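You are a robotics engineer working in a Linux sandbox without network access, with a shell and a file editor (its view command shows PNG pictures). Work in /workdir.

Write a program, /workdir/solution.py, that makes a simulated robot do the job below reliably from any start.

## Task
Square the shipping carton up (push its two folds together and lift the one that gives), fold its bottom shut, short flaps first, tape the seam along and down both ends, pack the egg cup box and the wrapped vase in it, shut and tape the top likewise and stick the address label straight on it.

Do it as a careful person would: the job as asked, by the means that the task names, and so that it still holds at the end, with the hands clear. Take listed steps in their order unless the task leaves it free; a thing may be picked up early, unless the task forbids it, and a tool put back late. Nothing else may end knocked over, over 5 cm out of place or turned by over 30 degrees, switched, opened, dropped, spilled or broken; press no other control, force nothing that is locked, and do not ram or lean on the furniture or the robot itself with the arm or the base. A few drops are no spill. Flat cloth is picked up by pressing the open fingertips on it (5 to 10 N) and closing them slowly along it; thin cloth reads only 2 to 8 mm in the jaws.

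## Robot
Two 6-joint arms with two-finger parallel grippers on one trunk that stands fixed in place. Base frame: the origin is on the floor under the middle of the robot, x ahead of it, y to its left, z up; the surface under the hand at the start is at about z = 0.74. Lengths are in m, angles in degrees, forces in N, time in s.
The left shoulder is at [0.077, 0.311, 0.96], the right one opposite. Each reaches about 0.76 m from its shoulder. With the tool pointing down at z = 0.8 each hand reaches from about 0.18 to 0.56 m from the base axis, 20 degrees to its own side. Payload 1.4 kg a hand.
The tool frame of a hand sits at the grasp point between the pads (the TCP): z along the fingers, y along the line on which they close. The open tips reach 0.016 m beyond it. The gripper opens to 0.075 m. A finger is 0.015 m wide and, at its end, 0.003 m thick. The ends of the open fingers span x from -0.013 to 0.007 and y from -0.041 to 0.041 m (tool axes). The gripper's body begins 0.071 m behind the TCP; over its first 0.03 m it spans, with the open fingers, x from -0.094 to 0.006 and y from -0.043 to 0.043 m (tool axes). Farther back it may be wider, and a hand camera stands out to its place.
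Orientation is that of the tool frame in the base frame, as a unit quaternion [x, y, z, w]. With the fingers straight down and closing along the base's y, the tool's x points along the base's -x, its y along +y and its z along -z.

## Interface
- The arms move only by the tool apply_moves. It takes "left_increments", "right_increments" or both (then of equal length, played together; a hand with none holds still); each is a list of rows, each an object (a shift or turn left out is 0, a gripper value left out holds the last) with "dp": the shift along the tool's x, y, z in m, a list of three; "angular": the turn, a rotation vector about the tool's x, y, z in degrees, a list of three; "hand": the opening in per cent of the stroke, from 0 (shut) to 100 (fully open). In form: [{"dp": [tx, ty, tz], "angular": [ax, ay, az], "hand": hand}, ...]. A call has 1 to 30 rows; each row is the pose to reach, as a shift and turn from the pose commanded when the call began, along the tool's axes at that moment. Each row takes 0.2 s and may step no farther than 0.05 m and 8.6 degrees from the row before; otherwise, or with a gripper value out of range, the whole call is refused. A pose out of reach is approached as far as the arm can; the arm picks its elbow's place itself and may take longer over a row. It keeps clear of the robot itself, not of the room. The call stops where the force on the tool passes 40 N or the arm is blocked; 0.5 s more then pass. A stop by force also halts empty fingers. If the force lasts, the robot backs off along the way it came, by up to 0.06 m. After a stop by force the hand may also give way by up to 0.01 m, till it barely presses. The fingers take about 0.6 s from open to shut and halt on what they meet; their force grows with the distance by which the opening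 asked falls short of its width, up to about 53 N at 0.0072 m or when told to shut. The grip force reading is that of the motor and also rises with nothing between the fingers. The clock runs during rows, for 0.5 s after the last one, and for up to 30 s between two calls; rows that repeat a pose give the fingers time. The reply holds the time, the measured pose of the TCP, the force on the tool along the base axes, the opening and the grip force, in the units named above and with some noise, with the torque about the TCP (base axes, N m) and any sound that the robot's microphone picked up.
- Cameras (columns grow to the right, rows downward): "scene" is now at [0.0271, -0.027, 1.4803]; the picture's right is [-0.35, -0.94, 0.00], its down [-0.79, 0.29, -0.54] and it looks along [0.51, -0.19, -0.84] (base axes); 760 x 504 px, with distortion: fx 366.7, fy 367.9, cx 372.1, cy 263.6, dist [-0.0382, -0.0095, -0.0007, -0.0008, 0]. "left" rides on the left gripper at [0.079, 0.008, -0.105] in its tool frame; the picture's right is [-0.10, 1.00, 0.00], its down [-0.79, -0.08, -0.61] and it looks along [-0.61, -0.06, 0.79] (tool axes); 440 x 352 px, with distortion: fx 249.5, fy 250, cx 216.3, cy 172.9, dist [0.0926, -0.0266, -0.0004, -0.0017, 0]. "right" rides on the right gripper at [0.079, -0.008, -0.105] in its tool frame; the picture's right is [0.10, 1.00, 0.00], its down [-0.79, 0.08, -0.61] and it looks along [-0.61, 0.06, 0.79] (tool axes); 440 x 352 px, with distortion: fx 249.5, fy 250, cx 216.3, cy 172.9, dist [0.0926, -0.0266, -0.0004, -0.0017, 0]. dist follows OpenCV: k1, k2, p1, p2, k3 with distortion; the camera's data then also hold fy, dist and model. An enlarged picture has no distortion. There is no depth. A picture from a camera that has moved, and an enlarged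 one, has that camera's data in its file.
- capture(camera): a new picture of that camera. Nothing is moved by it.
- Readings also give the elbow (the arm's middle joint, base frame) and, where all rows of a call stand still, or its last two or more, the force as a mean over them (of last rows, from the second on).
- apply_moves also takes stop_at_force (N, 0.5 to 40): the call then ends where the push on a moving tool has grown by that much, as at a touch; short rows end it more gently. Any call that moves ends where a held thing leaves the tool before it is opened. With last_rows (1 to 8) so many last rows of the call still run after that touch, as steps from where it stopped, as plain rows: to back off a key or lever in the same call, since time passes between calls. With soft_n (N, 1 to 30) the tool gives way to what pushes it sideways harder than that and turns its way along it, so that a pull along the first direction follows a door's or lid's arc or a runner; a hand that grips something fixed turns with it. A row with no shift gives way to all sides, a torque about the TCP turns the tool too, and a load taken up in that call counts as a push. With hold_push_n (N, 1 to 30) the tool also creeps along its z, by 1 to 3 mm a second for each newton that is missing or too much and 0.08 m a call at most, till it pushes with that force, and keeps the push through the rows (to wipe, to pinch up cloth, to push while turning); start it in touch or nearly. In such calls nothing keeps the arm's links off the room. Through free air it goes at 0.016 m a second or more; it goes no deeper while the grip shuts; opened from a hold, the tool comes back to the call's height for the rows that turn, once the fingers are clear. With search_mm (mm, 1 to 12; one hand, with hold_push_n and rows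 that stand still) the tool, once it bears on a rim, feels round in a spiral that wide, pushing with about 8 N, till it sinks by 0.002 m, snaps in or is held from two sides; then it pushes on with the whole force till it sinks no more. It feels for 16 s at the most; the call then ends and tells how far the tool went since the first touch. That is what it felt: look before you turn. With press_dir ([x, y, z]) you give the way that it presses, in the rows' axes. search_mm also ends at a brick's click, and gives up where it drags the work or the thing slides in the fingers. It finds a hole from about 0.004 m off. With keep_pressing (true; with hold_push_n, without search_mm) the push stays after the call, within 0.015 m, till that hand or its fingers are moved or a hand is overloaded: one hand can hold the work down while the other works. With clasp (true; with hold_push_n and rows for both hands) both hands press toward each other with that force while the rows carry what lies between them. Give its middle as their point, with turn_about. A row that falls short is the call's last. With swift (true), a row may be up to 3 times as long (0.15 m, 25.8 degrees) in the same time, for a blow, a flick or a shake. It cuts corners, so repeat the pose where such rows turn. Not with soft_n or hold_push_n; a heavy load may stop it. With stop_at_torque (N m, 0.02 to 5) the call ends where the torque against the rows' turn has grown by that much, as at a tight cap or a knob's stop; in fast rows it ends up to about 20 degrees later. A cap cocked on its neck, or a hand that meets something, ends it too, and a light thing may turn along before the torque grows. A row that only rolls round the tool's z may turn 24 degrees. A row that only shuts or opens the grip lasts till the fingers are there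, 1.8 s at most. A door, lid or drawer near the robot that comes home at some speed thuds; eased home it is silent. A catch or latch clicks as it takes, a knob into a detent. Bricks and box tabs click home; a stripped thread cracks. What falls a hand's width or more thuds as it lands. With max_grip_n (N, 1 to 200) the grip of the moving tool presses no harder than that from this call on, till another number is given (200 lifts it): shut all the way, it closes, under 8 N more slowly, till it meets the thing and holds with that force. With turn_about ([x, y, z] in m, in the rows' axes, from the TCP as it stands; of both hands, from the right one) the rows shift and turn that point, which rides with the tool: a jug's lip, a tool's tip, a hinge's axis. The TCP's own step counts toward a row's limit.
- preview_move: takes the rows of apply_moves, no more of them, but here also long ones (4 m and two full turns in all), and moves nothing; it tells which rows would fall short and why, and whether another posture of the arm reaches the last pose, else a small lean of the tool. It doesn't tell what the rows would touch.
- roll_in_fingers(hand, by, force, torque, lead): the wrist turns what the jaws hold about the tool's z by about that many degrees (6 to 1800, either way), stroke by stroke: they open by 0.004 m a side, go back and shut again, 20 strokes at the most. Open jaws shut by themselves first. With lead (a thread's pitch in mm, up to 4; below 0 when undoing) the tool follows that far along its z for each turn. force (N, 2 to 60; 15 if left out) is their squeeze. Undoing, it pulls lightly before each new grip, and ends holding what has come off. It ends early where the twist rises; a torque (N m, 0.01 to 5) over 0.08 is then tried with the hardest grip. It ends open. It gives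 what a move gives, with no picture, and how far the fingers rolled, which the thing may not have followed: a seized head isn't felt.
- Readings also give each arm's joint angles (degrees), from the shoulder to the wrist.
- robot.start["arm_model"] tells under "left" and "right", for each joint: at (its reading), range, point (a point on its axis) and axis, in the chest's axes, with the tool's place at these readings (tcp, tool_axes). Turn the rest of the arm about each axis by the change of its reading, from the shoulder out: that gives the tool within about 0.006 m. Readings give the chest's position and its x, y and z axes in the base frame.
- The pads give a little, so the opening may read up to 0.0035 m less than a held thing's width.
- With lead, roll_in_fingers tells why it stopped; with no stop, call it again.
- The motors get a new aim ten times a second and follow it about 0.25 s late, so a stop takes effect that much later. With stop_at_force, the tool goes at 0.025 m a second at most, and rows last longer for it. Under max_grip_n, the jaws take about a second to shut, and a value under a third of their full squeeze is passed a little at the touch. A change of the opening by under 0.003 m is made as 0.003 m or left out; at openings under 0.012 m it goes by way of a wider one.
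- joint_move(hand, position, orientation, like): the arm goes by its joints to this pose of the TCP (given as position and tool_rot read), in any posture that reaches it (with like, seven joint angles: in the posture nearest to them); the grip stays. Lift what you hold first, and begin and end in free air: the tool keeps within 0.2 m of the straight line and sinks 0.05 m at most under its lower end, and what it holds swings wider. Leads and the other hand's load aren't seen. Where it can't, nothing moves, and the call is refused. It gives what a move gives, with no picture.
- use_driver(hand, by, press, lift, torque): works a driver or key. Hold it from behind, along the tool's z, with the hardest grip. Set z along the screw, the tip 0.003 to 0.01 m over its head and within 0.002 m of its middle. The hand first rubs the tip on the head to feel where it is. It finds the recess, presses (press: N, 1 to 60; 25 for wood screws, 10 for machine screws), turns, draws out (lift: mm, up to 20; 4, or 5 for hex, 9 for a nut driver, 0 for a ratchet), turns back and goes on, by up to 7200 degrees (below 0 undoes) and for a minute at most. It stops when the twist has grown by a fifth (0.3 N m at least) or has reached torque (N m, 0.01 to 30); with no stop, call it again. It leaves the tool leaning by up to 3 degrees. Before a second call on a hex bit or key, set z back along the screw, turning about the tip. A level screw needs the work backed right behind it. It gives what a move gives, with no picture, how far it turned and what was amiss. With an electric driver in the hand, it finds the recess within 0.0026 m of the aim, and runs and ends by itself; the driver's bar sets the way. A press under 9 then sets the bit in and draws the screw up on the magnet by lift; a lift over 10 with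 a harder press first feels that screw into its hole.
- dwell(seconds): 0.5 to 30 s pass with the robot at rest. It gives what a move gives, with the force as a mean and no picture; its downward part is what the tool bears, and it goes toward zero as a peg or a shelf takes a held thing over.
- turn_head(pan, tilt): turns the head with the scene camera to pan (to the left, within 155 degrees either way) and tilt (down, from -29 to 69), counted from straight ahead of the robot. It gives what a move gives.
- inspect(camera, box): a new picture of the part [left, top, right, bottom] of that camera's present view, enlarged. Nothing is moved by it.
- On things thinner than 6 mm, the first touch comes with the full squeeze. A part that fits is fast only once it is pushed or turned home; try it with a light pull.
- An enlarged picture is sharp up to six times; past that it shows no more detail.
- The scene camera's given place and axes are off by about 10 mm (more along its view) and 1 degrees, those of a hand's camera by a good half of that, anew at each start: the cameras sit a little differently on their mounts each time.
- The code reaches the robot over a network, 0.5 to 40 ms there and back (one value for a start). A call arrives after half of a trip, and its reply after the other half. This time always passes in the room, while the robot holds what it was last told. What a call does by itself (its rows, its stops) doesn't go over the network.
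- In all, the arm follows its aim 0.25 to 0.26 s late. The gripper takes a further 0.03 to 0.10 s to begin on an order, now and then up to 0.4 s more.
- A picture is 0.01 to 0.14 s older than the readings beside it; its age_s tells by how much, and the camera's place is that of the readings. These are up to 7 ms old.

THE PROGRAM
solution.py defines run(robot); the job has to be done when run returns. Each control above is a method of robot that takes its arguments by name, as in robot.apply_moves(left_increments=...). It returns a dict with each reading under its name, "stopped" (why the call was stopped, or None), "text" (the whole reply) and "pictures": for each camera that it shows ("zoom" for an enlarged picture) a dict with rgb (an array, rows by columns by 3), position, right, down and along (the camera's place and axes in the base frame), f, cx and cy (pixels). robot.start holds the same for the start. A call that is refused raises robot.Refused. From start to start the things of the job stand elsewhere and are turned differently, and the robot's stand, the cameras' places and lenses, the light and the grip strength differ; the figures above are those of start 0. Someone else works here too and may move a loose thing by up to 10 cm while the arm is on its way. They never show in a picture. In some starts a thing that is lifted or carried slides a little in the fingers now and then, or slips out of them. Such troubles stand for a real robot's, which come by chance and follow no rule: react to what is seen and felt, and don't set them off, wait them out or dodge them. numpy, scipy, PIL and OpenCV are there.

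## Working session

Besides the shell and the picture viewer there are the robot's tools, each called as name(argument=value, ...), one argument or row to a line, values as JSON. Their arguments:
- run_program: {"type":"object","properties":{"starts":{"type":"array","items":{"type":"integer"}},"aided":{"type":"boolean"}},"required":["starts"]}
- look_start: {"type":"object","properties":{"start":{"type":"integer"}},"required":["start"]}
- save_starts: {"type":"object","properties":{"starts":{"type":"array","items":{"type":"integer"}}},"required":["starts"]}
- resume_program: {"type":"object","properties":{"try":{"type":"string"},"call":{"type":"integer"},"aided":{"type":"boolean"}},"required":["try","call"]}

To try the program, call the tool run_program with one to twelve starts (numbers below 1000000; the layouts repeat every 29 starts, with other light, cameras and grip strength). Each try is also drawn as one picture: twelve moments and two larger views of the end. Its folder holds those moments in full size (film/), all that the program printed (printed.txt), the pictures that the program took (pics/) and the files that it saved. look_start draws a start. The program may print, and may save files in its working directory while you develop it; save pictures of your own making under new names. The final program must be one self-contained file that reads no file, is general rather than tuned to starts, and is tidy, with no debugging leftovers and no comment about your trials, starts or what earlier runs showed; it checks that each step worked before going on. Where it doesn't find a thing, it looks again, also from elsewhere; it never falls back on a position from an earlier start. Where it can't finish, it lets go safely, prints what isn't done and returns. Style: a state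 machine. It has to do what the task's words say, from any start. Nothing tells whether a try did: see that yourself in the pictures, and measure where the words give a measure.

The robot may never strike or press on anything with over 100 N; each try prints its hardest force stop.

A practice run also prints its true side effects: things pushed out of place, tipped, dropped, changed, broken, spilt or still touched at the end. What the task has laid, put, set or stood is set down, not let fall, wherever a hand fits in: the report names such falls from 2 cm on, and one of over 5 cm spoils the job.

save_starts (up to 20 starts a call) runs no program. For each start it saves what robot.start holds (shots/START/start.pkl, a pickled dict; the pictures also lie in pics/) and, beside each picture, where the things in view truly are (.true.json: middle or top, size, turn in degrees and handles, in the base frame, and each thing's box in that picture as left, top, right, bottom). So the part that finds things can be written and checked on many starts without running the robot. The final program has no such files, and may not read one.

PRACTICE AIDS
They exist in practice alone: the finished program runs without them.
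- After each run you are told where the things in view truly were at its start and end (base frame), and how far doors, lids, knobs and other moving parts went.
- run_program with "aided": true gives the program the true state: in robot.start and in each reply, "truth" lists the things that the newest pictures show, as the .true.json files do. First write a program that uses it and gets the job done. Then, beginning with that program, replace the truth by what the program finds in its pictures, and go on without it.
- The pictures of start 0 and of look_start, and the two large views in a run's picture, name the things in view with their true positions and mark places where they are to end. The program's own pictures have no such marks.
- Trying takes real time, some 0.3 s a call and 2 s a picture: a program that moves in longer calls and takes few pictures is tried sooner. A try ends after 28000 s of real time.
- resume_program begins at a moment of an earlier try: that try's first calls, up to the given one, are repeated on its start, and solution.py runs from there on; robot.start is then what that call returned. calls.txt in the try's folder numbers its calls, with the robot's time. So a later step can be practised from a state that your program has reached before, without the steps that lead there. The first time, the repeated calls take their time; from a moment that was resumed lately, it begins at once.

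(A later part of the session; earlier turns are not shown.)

```bash
cd /workdir; wc -l dev/src/*.py dev/*.py; cat dev/build.sh
```

```text
    97 dev/src/10_geometry.py
   176 dev/src/20_arm.py
   174 dev/src/30_rig.py
   162 dev/src/40_vision.py
   119 dev/src/45_things.py
   282 dev/src/48_eyes.py
    14 dev/clear.py
    28 dev/dry.py
    28 dev/exp.py
    37 dev/harness.py
    42 dev/kin.py
   243 dev/lib.py
   162 dev/lib_old.py
    11 dev/mont.py
  1010 dev/prog.py
   177 dev/steps0.py
   124 dev/steps1.py
    91 dev/steps2.py
    71 dev/steps3.py
    11 dev/stiff.py
    14 dev/vis.py
  3073 total
#!/bin/bash
cd /workdir; cat dev/src/[0-9]*.py > dev/prog.py
```

```bash
cd /workdir; cat dev/src/10_geometry.py dev/src/20_arm.py
```

```text
"""Square up, tape, pack and label a shipping carton with two arms.

The file holds, in this order: geometry, a model of the soft arms, the layer that moves them,
vision (shapes fitted to colour outlines), the handling skills and the state machine of the job.
Lengths are in metres, angles in degrees, forces in newtons, all in the robot's base frame.
"""
import collections
import enum
import itertools

import cv2
import numpy as np
from scipy.optimize import least_squares, minimize
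from scipy.spatial.transform import Rotation

X, Y, Z = np.eye(3)
TABLE = 0.74


class Trouble(Exception):
    """A step did not go as planned."""


# ------------------------------------------------------------------------------------ geometry

def sin(angle):
    return np.sin(np.radians(angle))


def cos(angle):
    return np.cos(np.radians(angle))


def atan2(y, x):
    return np.degrees(np.arctan2(y, x))


def wrap(angle, period=360):
    return (angle + period / 2) % period - period / 2


def norm(vector):
    return float(np.linalg.norm(vector))


def unit(vector):
    return np.asarray(vector, float) / norm(vector)


def heading(yaw):
    """The level unit vector at this yaw."""
    return np.array([cos(yaw), sin(yaw), 0.0])


def yaw_of(vector):
    return atan2(vector[1], vector[0])


def at_height(point, z):
    return np.array([point[0], point[1], z])


def rot(axis, angle):
    x, y, z = unit(axis)
    cross = np.array([[0, -z, y], [z, 0, -x], [-y, x, 0]])
    return np.eye(3) + sin(angle) * cross + (1 - cos(angle)) * cross @ cross


def rotvec(matrix):
    return Rotation.from_matrix(matrix).as_rotvec(degrees=True)


def turned(vector):
    return Rotation.from_rotvec(vector, degrees=True).as_matrix()


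def angle_between(first, second):
    return norm(rotvec(first @ second.T))


def frame(z, x=None, y=None):
    """Axes with this z, and with x or y as near as can be to the one given."""
    z = unit(z)
    if x is None:
        x = np.cross(y, z)
    x = unit(x - z * (z @ x))
    return np.column_stack([x, np.cross(z, x), z])


FORWARD = frame(X, x=-Z)


def aim(yaw, pitch, roll=0):
    """Tool axes pointing along yaw and down by pitch; without roll the jaws are level."""
    return rot(Z, yaw) @ rot(Y, pitch) @ rot(X, roll) @ FORWARD


# ---------------------------------------------------------------------------------------- arms

TCP = np.zeros(3)
TIP = np.array([0, 0, 0.016])
OPEN = 0.075


class Arm:
    """Kinematics and give of one arm, and what it was last told.

    Joints: base yaw, shoulder, elbow, wrist pitch, wrist yaw, roll.  They are springs with
    friction, so the pose sent leads the pose wanted by the deflection that the wanted push, the
    load and the friction need, plus a bias learnt from the readings.
    """

    UPPER, FORE, FORE_OFFSET, WRIST, TOOL, TOOL_OFFSET, SHOULDER = (
        0.264, 0.245, 0.06, 0.074, 0.1664, 0.044, 0.02)
    STIFFNESS = np.radians([80, 80, 80, 10, 10, 10.0])
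    FRICTION = np.array([0.2, 1.0, 0.7, 0.8, 0.75, 0.75])

    def __init__(self, name):
        self.name = name
        self.side = 1 if name == "left" else -1
        self.base = self.read_base = np.array([0.06, 0.3 * self.side, 0.96])
        self.offsets = np.zeros(6)
        inward, outward = 69, 140
        self.low = np.array([-(inward if self.side > 0 else outward), -88, 21, -88, -88, -118.0])
        self.high = np.array([outward if self.side > 0 else inward, 118, 175, 88, 88, 118.0])
        self.weight, self.weight_at = 0.0, TCP

    def read(self, reply):
        j, side = reply[f"{self.name}_joint angles"], self.side
        self.reading = (np.array(reply[f"{self.name}_position"]),
                        np.array([-side * j[0], j[1], j[3], j[4], side * (j[5] - 90), -side * j[6]]))
        self.joints = self.reading[1] + self.offsets
        self.position, self.axes = self.true_pose(self.reading)
        self.width = reply[f"{self.name}_width"]

    def read_pose(self, q):
        """The tool's pose as the robot reckons it from these joint readings."""
        position, axes = self.pose_at(q)
        return position - self.base + self.read_base, axes

    def true_pose(self, reading):
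        position, q = reading
        true_position, axes = self.pose_at(q + self.offsets)
        return position + true_position - self.read_pose(q)[0], axes

    def calibrate(self, offsets, error):
        """Set how far the joints are off their readings, and the TCP when it points down."""
        q = np.array([-8 * self.side, 30, 85, 65, 0, 0])
        self.offsets = offsets
        self.base = self.read_base + error + self.pose_at(q)[0] - self.pose_at(q + offsets)[0]

    def restart(self):
        """Take the measured pose as the one that is wanted and that was sent."""
        self.sent, self.wanted = self.reading[1], (self.position, self.axes)
        self.wrench, self.drag, self.bias = np.zeros((3, 6))
        self.joints_before, self.leaves_from, self.short_move = self.joints, None, False

    def relax(self):
        """Forget the bias that was learnt in touch with something."""
        self.bias = np.zeros(6)

    def at(self, point):
        """Where a point of the tool is."""
        return self.position + self.axes @ point

    def aimed(self, point=TCP):
        """Where a point of the tool is wanted."""
        return self.wanted[0] + self.wanted[1] @ point

    def lag(self, point=TCP):
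        return self.aimed(point) - self.at(point)

    def chain(self, q):
        """The tool's pose, a point on each joint's axis, and these axes."""
        axes = rot(Z, q[0])
        across, shoulder = axes[:, 1], self.base + self.SHOULDER * axes[:, 0]
        axes = axes @ rot(Y, q[1])
        elbow = shoulder + self.UPPER * axes[:, 2]
        axes = axes @ rot(Y, q[2] - 90)
        wrist = elbow + axes @ [self.FORE, 0, self.FORE_OFFSET]
        axes = axes @ rot(Y, q[3])
        hand, up = wrist + self.WRIST * axes[:, 0], axes[:, 2]
        axes = axes @ rot(Z, q[4]) @ rot(X, q[5])
        pose = hand + axes @ [self.TOOL, 0, -self.TOOL_OFFSET], axes @ FORWARD
        return (pose, np.array([self.base, shoulder, elbow, wrist, hand, hand]),
                np.array([Z, across, across, across, up, axes[:, 0]]))

    def pose_at(self, q):
        return self.chain(q)[0]

    def solve(self, position, axes):
        """The joint angles of a tool pose, or None beyond the arm's length."""
        hand = position - self.TOOL * axes[:, 2] - self.TOOL_OFFSET * axes[:, 0] - self.base
        base_yaw = yaw_of(hand)
        _, y, z = (rot(Z, -base_yaw) @ axes).T
        wrist_yaw = atan2(z[1], np.hypot(z[0], z[2]))
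        pitch = wrap(atan2(-z[2], z[0]) - 60) + 60
        y = rot(Z, -wrist_yaw) @ rot(Y, -pitch) @ y
        out = norm(hand[:2]) - self.SHOULDER - self.WRIST * cos(pitch)
        up = hand[2] + self.WRIST * sin(pitch)
        fore = np.hypot(self.FORE, self.FORE_OFFSET)
        bend = (out ** 2 + up ** 2 - self.UPPER ** 2 - fore ** 2) / (2 * self.UPPER * fore)
        if abs(bend) > 1:
            return None
        bend = np.degrees(np.arccos(bend))
        shoulder = atan2(out, up) - atan2(fore * sin(bend), self.UPPER + fore * cos(bend))
        elbow = bend + atan2(self.FORE_OFFSET, self.FORE)
        return np.array([base_yaw, shoulder, elbow, pitch + 90 - shoulder - elbow, wrist_yaw,
                         atan2(y[2], y[1])])

    def joints_for(self, position, axes):
        q = self.solve(position, axes)
        if q is None:
            raise Trouble(f"the {self.name} hand cannot reach {np.round(position, 2)}")
        return q

    def room(self, point, axes, at=TCP):
        """How far the nearest joint is from its limit with this tool point there."""
        q = self.solve(point - axes @ at, axes)
        if q is None:
            return -90
        q = q - self.offsets
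        return min((q - self.low).min(), (self.high - q).min(), q[2] - 26)

    def torques(self, q, wrench):
        (position, _), points, axes = self.chain(q)
        return np.cross(axes, position - points) @ wrench[:3] + axes @ wrench[3:]

    def deflection(self, q, wrench):
        """How far the joints give under the load and under this push of the tool."""
        lift = self.weight * Z
        load = np.r_[lift, np.cross(self.pose_at(q)[1] @ self.weight_at, lift)]
        return self.torques(q, wrench + load) / self.STIFFNESS

    def learn(self, bearing=False, gain=0.8):
        """Split what the joints trail into friction and bias.

        While the tool is bearing on something, nothing is learnt along its push.
        """
        q = self.joints
        lag = self.sent + self.offsets - q - self.deflection(q, self.wrench)
        step = q - self.joints_before
        if not self.short_move:
            step = np.where(np.abs(self.drag) > 0.99, self.drag, 0)
        moving = gain * (lag - self.FRICTION * np.sign(step) - self.bias)
        stuck = np.clip(self.bias, lag - self.FRICTION, lag + self.FRICTION) - self.bias
        change = np.where(np.abs(step) > 0.3, moving, stuck)
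        if bearing and self.wrench.any():
            torques = self.torques(q, self.wrench)
            give = torques / self.STIFFNESS
            along = give * (torques @ change) / (torques @ give)
            change, lag = change - along, lag - along
        self.bias = self.bias + change
        self.drag = np.clip((lag - self.bias) / self.FRICTION, -1, 1)
        self.joints_before, self.leaves_from, self.short_move = q, q, True

    def links(self):
        """The light-coloured links as (end, end, radius)."""
        _, (_, shoulder, elbow, wrist, hand, _), _ = self.chain(self.joints)
        return [(shoulder, elbow, 0.07), (elbow, wrist, 0.075), (wrist, hand, 0.05)]


class Goal:
    """Where a point of the tool goes, the tool's axes and opening there, and its push.

    Whatever is None stays as it is.
    """

    def __init__(self, point=None, axes=None, width=None, push=(0, 0, 0), at=TCP):
        self.point, self.axes, self.width, self.at = point, axes, width, np.asarray(at, float)
        self.push = None if push is None else np.asarray(push, float)
```

```bash
cd /workdir; cat dev/src/30_rig.py
```

```text
# -------------------------------------------------------------------------------------- motion

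class Rig:
    """Moves both arms along legs; a leg is a dict that gives some arms a Goal each."""

    ROW_TIME, ROWS, ROW_SHIFT, ROW_TURN, ROW_FORCE = 0.2, 30, 0.046, 8, 4
    ASTRAY = 0.075

    def __init__(self, robot):
        self.robot = robot
        self.left, self.right = self.arms = Arm("left"), Arm("right")
        self.sounds = ""
        for arm in self.arms:
            arm.read(robot.start)
            arm.restart()

    def call(self, name, **arguments):
        try:
            reply = getattr(self.robot, name)(**arguments)
        except self.robot.Refused as refusal:
            raise Trouble(f"{name} was refused: {refusal}") from refusal
        if "left_position" in reply:
            for arm in self.arms:
                arm.read(reply)
        self.sounds += "".join(line for line in reply.get("text", "").splitlines() if "heard" in line)
        return reply

    def heard(self, sound):
        """Whether this sound came since the last time of asking."""
        sounds, self.sounds = self.sounds, ""
        return sound in sounds

    def wait(self, seconds):
        self.call("dwell", seconds=seconds)

    def move(self, *legs, speed=0.15, turn=35, by_joints=False, **options):
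        """Play the legs one after the other, in straight lines or by the joints."""
        arms = [arm for arm in self.arms if any(arm in leg for leg in legs)]
        rows = {arm: [] for arm in arms}
        plan = {arm: (arm.wanted, arm.wrench) for arm in arms}
        for leg in legs:
            paths = {arm: Path(arm, *plan[arm], leg.get(arm, Goal(push=None)), by_joints)
                     for arm in arms}
            count = max(path.rows_needed(speed, turn) for path in paths.values())
            for arm, path in paths.items():
                rows[arm] += [path.row(i / count) for i in range(1, count + 1)]
                plan[arm] = path.end, path.wrenches[1]
        commands = {arm: self._lead(arm, rows[arm]) for arm in arms}
        for arm in arms:
            arm.wanted, arm.wrench = plan[arm]
        self._send(self._spread(commands), options)
        for arm in arms:
            if norm(arm.lag()) > self.ASTRAY:
                raise Trouble(f"the {arm.name} hand is held off its way")

    @staticmethod
    def _lead(arm, rows):
        """The joint angles to send so that the soft joints come to those wanted."""
        last = arm.joints_for(*arm.wanted) if arm.leaves_from is None else arm.leaves_from
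        arm.leaves_from, commands = None, []
        for q, wrench, width in rows:
            arm.drag, last = np.clip(arm.drag + (q - last) / 0.4, -1, 1), q
            led = q + arm.deflection(q, wrench) + arm.FRICTION * arm.drag + arm.bias
            commands.append((np.clip(led - arm.offsets, arm.low + 1, arm.high - 1), width))
        return commands

    def _spread(self, commands):
        """The commands with more rows put in where a step is too long."""
        last = {arm: arm.sent for arm in commands}
        spread = {arm: [] for arm in commands}
        for row in zip(*commands.values()):
            parts = 1
            for arm, (q, _) in zip(commands, row):
                start, end = arm.pose_at(last[arm]), arm.pose_at(q)
                parts = max(parts, int(np.ceil(max(norm(end[0] - start[0]) / self.ROW_SHIFT,
                                                   angle_between(start[1], end[1]) / self.ROW_TURN))))
            for arm, (q, width) in zip(commands, row):
                spread[arm] += [(part, width) for part in np.linspace(last[arm], q, parts + 1)[1:]]
                last[arm] = q
        return spread

    def _send(self, commands, options):
        total = len(next(iter(commands.values())))
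        for first in range(0, total, self.ROWS):
            increments = {}
            for arm, rows in commands.items():
                position, axes = arm.read_pose(arm.sent)
                increments[f"{arm.name}_increments"] = steps = []
                for q, width in rows[first:first + self.ROWS]:
                    pose = arm.read_pose(q)
                    steps.append({"dp": (axes.T @ (pose[0] - position)).tolist(),
                                  "angular": rotvec(axes.T @ pose[1]).tolist()})
                    if width is not None:
                        steps[-1]["hand"] = float(np.clip(100 * width / OPEN, 0, 100))
                arm.joints_before, arm.short_move = arm.joints, total - first <= 6
            stopped = self.call("apply_moves", **increments, **options)["stopped"]
            for arm, rows in commands.items():
                arm.sent = rows[first:first + self.ROWS][-1][0]
                if stopped:
                    arm.restart()
            if stopped:
                raise Trouble(f"the move was stopped: {stopped}")

    def go(self, arm, *goal, speed=0.15, turn=35, **more):
        """Move one arm in a straight line."""
        self.move({arm: Goal(*goal, **more)}, speed=speed, turn=turn)

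    def fly(self, *legs):
        """Move briskly through free air, by the joints."""
        self.move(*legs, speed=0.22, turn=40, by_joints=True)

    def jaws(self, arm, width, force=200):
        self.move({arm: Goal(width=width, push=None)}, max_grip_n=force)

    def settle(self, *arms, within=0.003):
        """Take up what the arms are still off their goals."""
        for _ in range(3):
            off = [arm for arm in arms
                   if norm(arm.lag()) > within or angle_between(arm.wanted[1], arm.axes) > 1.5]
            if not off:
                return
            for arm in off:
                arm.learn()
            self.move({arm: Goal(push=None) for arm in off})

    def track(self, *legs, tries=1, within=0.005, bearing=False, **pace):
        """Play the legs one call each, learning from each call what the joints trail."""
        for leg in legs:
            for _ in range(tries):
                for arm in leg:
                    arm.learn(bearing)
                self.move(leg, **pace)
                if all(norm(arm.lag(goal.at)) < within for arm, goal in leg.items()):
                    break

    def relax(self):
        for arm in self.arms:
            arm.relax()


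class Path:
    """One arm's part of a leg."""

    def __init__(self, arm, start, wrench, goal, by_joints):
        self.arm, self.start, self.goal, self.by_joints = arm, start, goal, by_joints
        axes = start[1] if goal.axes is None else goal.axes
        begin = start[0] + start[1] @ goal.at
        self.points = begin, begin if goal.point is None else np.asarray(goal.point, float)
        self.end = self.points[1] - axes @ goal.at, axes
        self.joints = arm.joints_for(*start), arm.joints_for(*self.end)
        self.turn = rotvec(axes @ start[1].T)
        self.wrenches = wrench, (wrench if goal.push is None
                                 else np.r_[goal.push, np.cross(axes @ goal.at, goal.push)])

    def rows_needed(self, speed, turn):
        shift = max(norm(self.end[0] - self.start[0]), norm(self.points[1] - self.points[0]))
        angle = max(norm(self.turn), self.by_joints * np.abs(self.joints[1] - self.joints[0]).max())
        force = np.abs(self.wrenches[1] - self.wrenches[0])[:3].max()
        rows = max(shift / speed / Rig.ROW_TIME, angle / turn / Rig.ROW_TIME, force / Rig.ROW_FORCE)
        return max(1, int(np.ceil(rows - 1e-6)))

    def row(self, part):
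        """Joint angles, wrench and opening this far along."""
        def between(ends):
            return ends[0] + (ends[1] - ends[0]) * part

        if self.by_joints:
            q = between(self.joints)
        else:
            axes = turned(self.turn * part) @ self.start[1]
            q = self.arm.joints_for(between(self.points) - axes @ self.goal.at, axes)
        return q, between(self.wrenches), self.goal.width
```

```bash
cd /workdir; cat dev/src/40_vision.py dev/src/45_things.py
```

```text
# -------------------------------------------------------------------------------------- vision

Colour = collections.namedtuple("Colour", "hue hue_range saturation value")
BROWN = Colour(34, 13, 0.25, 0.1)
PINK = Colour(352, 14, 0.2, 0.5)
MINT = Colour(112, 42, 0.055, 0.6)
RED = Colour(0, 16, 0.4, 0.3)

Fit = collections.namedtuple("Fit", "values fill spill")
Blob = collections.namedtuple("Blob", "centre yaw length width")


def ramp(values):
    return np.clip(values, -1, 1).astype(np.float32)


def disc(radius):
    return cv2.getStructuringElement(cv2.MORPH_ELLIPSE, (2 * int(radius) + 1,) * 2)


def table_grey(rgb):
    """The colour of the bare table in a picture that mostly shows it."""
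    pixels = cv2.blur(rgb, (5, 5)).reshape(-1, 3).astype(float)
    high, low = pixels.max(1), pixels.min(1)
    return np.median(pixels[(high - low < 0.2 * high) & (high > 75) & (high < 215)], axis=0)


class Picture:
    """An undistorted picture with the place of its camera, in colours relative to the table's."""

    def __init__(self, shot, grey, arm=None):
        self.shape, self.arm, self.reading = shot["rgb"].shape[:2], arm, arm and arm.reading
        self.lens = np.array([[shot["f"], 0, shot["cx"]], [0, shot["f"], shot["cy"]], [0, 0, 1]])
        self.given = shot["position"], np.column_stack([shot[name] for name in ("right", "down", "along")])
        self.place(np.zeros(6))
        smooth = cv2.GaussianBlur((shot["rgb"] / grey).astype(np.float32), (0, 0), 0.9)
        self.hue, self.saturation, self.value = cv2.split(cv2.cvtColor(smooth, cv2.COLOR_RGB2HSV))
        self.hidden = np.zeros(self.shape, bool)
        if arm:
            self.hidden = cv2.dilate(((self.black() > 0) & (self.value < 0.45)).astype(np.uint8), disc(2)) > 0

    def place(self, mount):
        """Correct the camera's given pose by its arm's errors and by a shift and turn on its mount."""
        position, axes = self.given
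        if self.arm:
            true_position, true_axes = self.arm.true_pose(self.reading)
            turn = true_axes @ self.arm.read_pose(self.reading[1])[1].T
            position, axes = true_position + turn @ (position - self.reading[0]), turn @ axes
        self.position = position + axes @ mount[:3]
        self.matrix = self.lens @ (axes @ turned(mount[3:])).T

    def project(self, points):
        pixels = (np.asarray(points) - self.position) @ self.matrix.T
        return pixels[..., :2] / np.maximum(pixels[..., 2:], 0.02)

    def on_plane(self, pixels, z):
        rays = np.insert(np.asarray(pixels, float), 2, 1, axis=-1) @ np.linalg.inv(self.matrix).T
        return self.position + rays * (z - self.position[2]) / np.minimum(rays[..., 2:], -1e-3)

    def scale(self, point):
        """Pixels per metre at this point."""
        return self.lens[0, 0] / max((point - self.position) @ self.matrix[2], 0.02)

    def sample(self, image, points):
        pixels = self.project(points).astype(np.float32).reshape(1, -1, 2)
        values = cv2.remap(image, pixels, None, cv2.INTER_LINEAR, borderMode=cv2.BORDER_REPLICATE)
        return values.reshape(np.shape(points)[:-1])

    def outline(self, parts):
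        """The mask of a shape made of convex parts, each given by its corners."""
        mask = np.zeros(self.shape, np.uint8)
        for part in parts:
            corners = np.clip(self.project(part) * 16, -2e5, 2e5).round().astype(np.int32)
            cv2.fillConvexPoly(mask, cv2.convexHull(corners), 1, shift=4)
        return mask

    def hide(self, links):
        """Mark what these rods (end, end, radius) stand before."""
        mask = np.zeros(self.shape, np.uint8)
        for start, end, radius in links:
            for point in np.linspace(start, end, 12):
                if (point - self.position) @ self.matrix[2] > 0.1:
                    cv2.circle(mask, self.project(point).astype(int), int(radius * self.scale(point)), 1, -1)
        self.hidden |= mask > 0

    def borrow(self, other, mask):
        """A mask of another picture from the same place, as it lies in this one."""
        mapping = self.matrix @ np.linalg.inv(other.matrix)
        return cv2.warpPerspective(mask.astype(np.uint8), mapping, self.shape[::-1]) > 0

    def coloured(self, colour):
        """From 1 where the colour surely is to -1 where it surely is not; 0 where unseen."""
        off = np.abs(wrap(self.hue - colour.hue))
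        score = ramp(np.minimum.reduce([3 - 3 * off / colour.hue_range,
                                        2 * self.saturation / colour.saturation - 2,
                                        5 * self.value / colour.value - 5]))
        score[self.black() > 0] = -0.3
        score[self.hidden] = 0
        return score

    def black(self):
        return ramp(np.minimum((0.62 - self.value) / 0.1, (0.12 - self.saturation * self.value) / 0.04))

    def white(self):
        score = ramp(np.minimum((self.value - 1.24) / 0.1, (0.2 - self.saturation) / 0.08))
        score[self.hidden] = 0
        return score

    def blobs(self, mask, z):
        """The patches of a mask as rectangles on the level z."""
        outlines, _ = cv2.findContours(mask.astype(np.uint8), cv2.RETR_EXTERNAL, cv2.CHAIN_APPROX_NONE)
        for outline in (outline for outline in outlines if len(outline) > 20):
            points = self.on_plane(outline[:, 0], z)[:, :2].astype(np.float32)
            centre, sides, yaw = cv2.minAreaRect(points)
            yield Blob(at_height(centre, z), yaw + 90 * (sides[1] > sides[0]), max(sides), min(sides))

    def fit(self, score, shape, start, spread, prior=20):
        """The values for which shape(*values) best covers the score map.

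        A value that is one spread from its start costs as much as `prior` square millimetres
        of mismatch.  Also tells how well the shape is filled and how much colour lies round it.
        """
        start, spread = np.asarray(start, float), np.asarray(spread, float)
        scale = self.scale(np.vstack(shape(*start)).mean(0)) / 1000

        def cost(steps):
            covered = self.outline(shape(*(start + steps * spread)))
            return prior * steps @ steps - np.vdot(score, covered.astype(np.float32)) / scale ** 2

        steps = np.zeros(len(start))
        for size in (1.0, -0.4, 0.15):
            simplex = steps + size * np.vstack([np.zeros(len(start)), np.eye(len(start))])
            steps = minimize(cost, steps, method="Nelder-Mead", options={
                "initial_simplex": simplex, "xatol": 0.02, "fatol": 3, "maxfev": 70 * len(start)}).x
        values = start + steps * spread
        inside = self.outline(shape(*values))
        around = cv2.dilate(inside, disc(12 * scale + 2)) > cv2.dilate(inside, disc(3 * scale + 1))
        seen = score != 0
        return Fit(values, *((score[part] > 0).sum() / max((seen & part).sum(), 0.3 * part.sum(), 1)
                             for part in (inside > 0, around)))


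def finger_offset(picture, arm):
    """By how many pixels the shut fingertips lie off their read place, or None if not seen."""
    def wedge(margin):
        return [[arm.at([x, y, z]) for z, xs, half in ((0.016 + margin, (-0.0035, 0.003), 0.003),
                                                       (-0.006, (-0.019, 0.004), 0.008))
                 for x in (xs[0] - margin, xs[1] + margin) for y in (-half - margin, half + margin)]]

    finger, surround = picture.outline(wedge(0)), picture.outline(wedge(0.005))
    behind = picture.outline([[arm.at([x, y, z]) for x in (-0.03, 0.012) for y in (-0.015, 0.015)
                               for z in (-0.006, -0.02)]])
    rim = surround * (1 - finger) * (1 - behind)
    left, top, width, height = cv2.boundingRect(surround)
    if not rim.any():
        return None
    pattern = (finger / finger.sum() - rim / rim.sum())[top:top + height, left:left + width]
    match = cv2.matchTemplate(picture.black(), pattern.astype(np.float32), cv2.TM_CCORR)
    _, best, _, place = cv2.minMaxLoc(match)
    return np.subtract(place, (left, top)) if best > 1.3 else None


# ------------------------------------------------------------------------ the things of the job

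LONG, SHORT, HEIGHT, FLAP, CARD = 0.2, 0.14, 0.106, 0.07, 0.0037


def cuboid(centre, axes, size, chamfer=0.0):
    signs = np.array(list(itertools.product((-1, 1), repeat=3)))
    halves = np.asarray(size) / 2 - chamfer * (1 - np.eye(3))
    return centre + np.vstack([signs * half for half in halves]) @ axes.T


class Placed:
    """Something on the table: a point of it, its yaw and its level axes ex and ey."""

    def __init__(self, x, y, yaw):
        self.point, self.yaw = np.array([x, y, TABLE]), yaw
        self.ex, self.ey = heading(yaw), heading(yaw + 90)

    def at(self, along=0.0, across=0.0, up=0.0):
        return self.point + along * self.ex + across * self.ey + up * Z


class Tube(Placed):
    """The carton lying on its front wall, flat or opened by `angle`.

    Its point is the middle of the fold that stays on the table; ex runs over the front wall to
    the other fold and the bottom flaps lie toward -ey.
    """

    def __init__(self, x, y, yaw, angle=2):
        super().__init__(x, y, yaw)
        self.angle = angle
        self.centre = self.at((LONG + SHORT * cos(angle)) / 2)

    def shape(self):
        side = cos(self.angle) * self.ex + sin(self.angle) * Z
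        fold, walls, flaps = self.at(up=CARD), [], []
        for way, length in ((self.ex, LONG), (side, SHORT), (-self.ex, LONG), (-side, SHORT)):
            outer = fold + CARD * np.cross(self.ey, way)
            for part, more, half in ((walls, 0.002, HEIGHT / 2), (flaps, -0.002, HEIGHT / 2 + FLAP)):
                part += [outer + along * way + across * self.ey
                         for along in (-more, length + more) for across in (-half, half)]
            fold = fold + length * way
        return [walls, flaps]


class Box(Placed):
    """The standing carton, with its long walls along ex and its front wall toward -ey.

    `high` is the height of the upper hinges.  The upper flaps (short at -ex and +ex, long at -ey
    and +ey) are folded in by `flaps`, and the short walls are out of square by `skew`.
    """

    ON_FLAPS, ON_BOTTOM = 0.179, 0.110

    def __init__(self, x, y, yaw, high, skew=0.0, flaps=(0, 0, 0, 0)):
        super().__init__(x, y, yaw)
        self.high, self.skew, self.flaps = high, skew, tuple(flaps)

    def shape(self):
        along, across = (LONG / 2 + 0.002) * self.ex, (SHORT / 2 + 0.002) * heading(self.yaw + 90 + self.skew)
        parts = [[self.at(up=up) + a * along + b * across
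                  for up in (0, self.high) for a in (-1, 1) for b in (-1, 1)]]
        hinges = ((-along, across), (along, across), (-across, along), (across, along))
        for (out, half), angle in zip(hinges, self.flaps):
            way = cos(angle) * Z - sin(angle) * unit(out)
            parts.append([self.at(up=self.high) + out + end * 0.97 * half + r * way
                          for end in (-1, 1) for r in (0, FLAP)])
        return parts


Ware = collections.namedtuple("Ware", "name colour size chamfer")
EGG_BOX = Ware("egg cup box", PINK, (0.1, 0.054, 0.046), 0.0)
VASE = Ware("wrapped vase", MINT, (0.125, 0.046, 0.044), 0.007)


class Item(Placed):
    """One of the wares, lying with its length along ex."""

    def __init__(self, ware, x, y, yaw, floor=0.0):
        super().__init__(x, y, yaw)
        self.ware, self.centre = ware, self.at(up=floor + ware.size[2] / 2)

    def shape(self):
        return [cuboid(self.centre, rot(Z, self.yaw), self.ware.size, self.ware.chamfer)]


class Label(Placed):
    """The address label, its red band toward ex; it bends in three strips."""

    LENGTH, WIDTH, STRIP, ON_FEEDER = 0.114, 0.076, 0.038, 0.075

    def __init__(self, x, y, yaw, high=ON_FEEDER):
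        super().__init__(x, y, yaw)
        self.centre = self.at(up=high)

    def shape(self):
        return [cuboid(self.centre, rot(Z, self.yaw), (self.LENGTH, self.WIDTH, 0))]

    def feeder_corners(self):
        return cuboid(self.at(0.026), rot(Z, self.yaw), (0.118, 0.12, 0))


class Gun(Placed):
    """The tape gun lying on its side; its point is under the roll and its handle runs along ex."""

    MIDDLE = 0.029
    ROLLER = np.array([-0.106, 0.061, 0])
    HUB = np.array([0.038 * heading(a) + 0.025 * Z for a in range(0, 360, 20)])
    HANDLE = cuboid(np.array([0.129, 0.026, 0]), np.eye(3), (0.118, 0.02, 0.032), 0.002)

    @classmethod
    def red_parts(cls, origin, axes):
        return [origin + part @ axes.T for part in (cls.HUB, cls.HANDLE)]

    def shape(self):
        return self.red_parts(self.at(up=self.MIDDLE), rot(Z, self.yaw))
```

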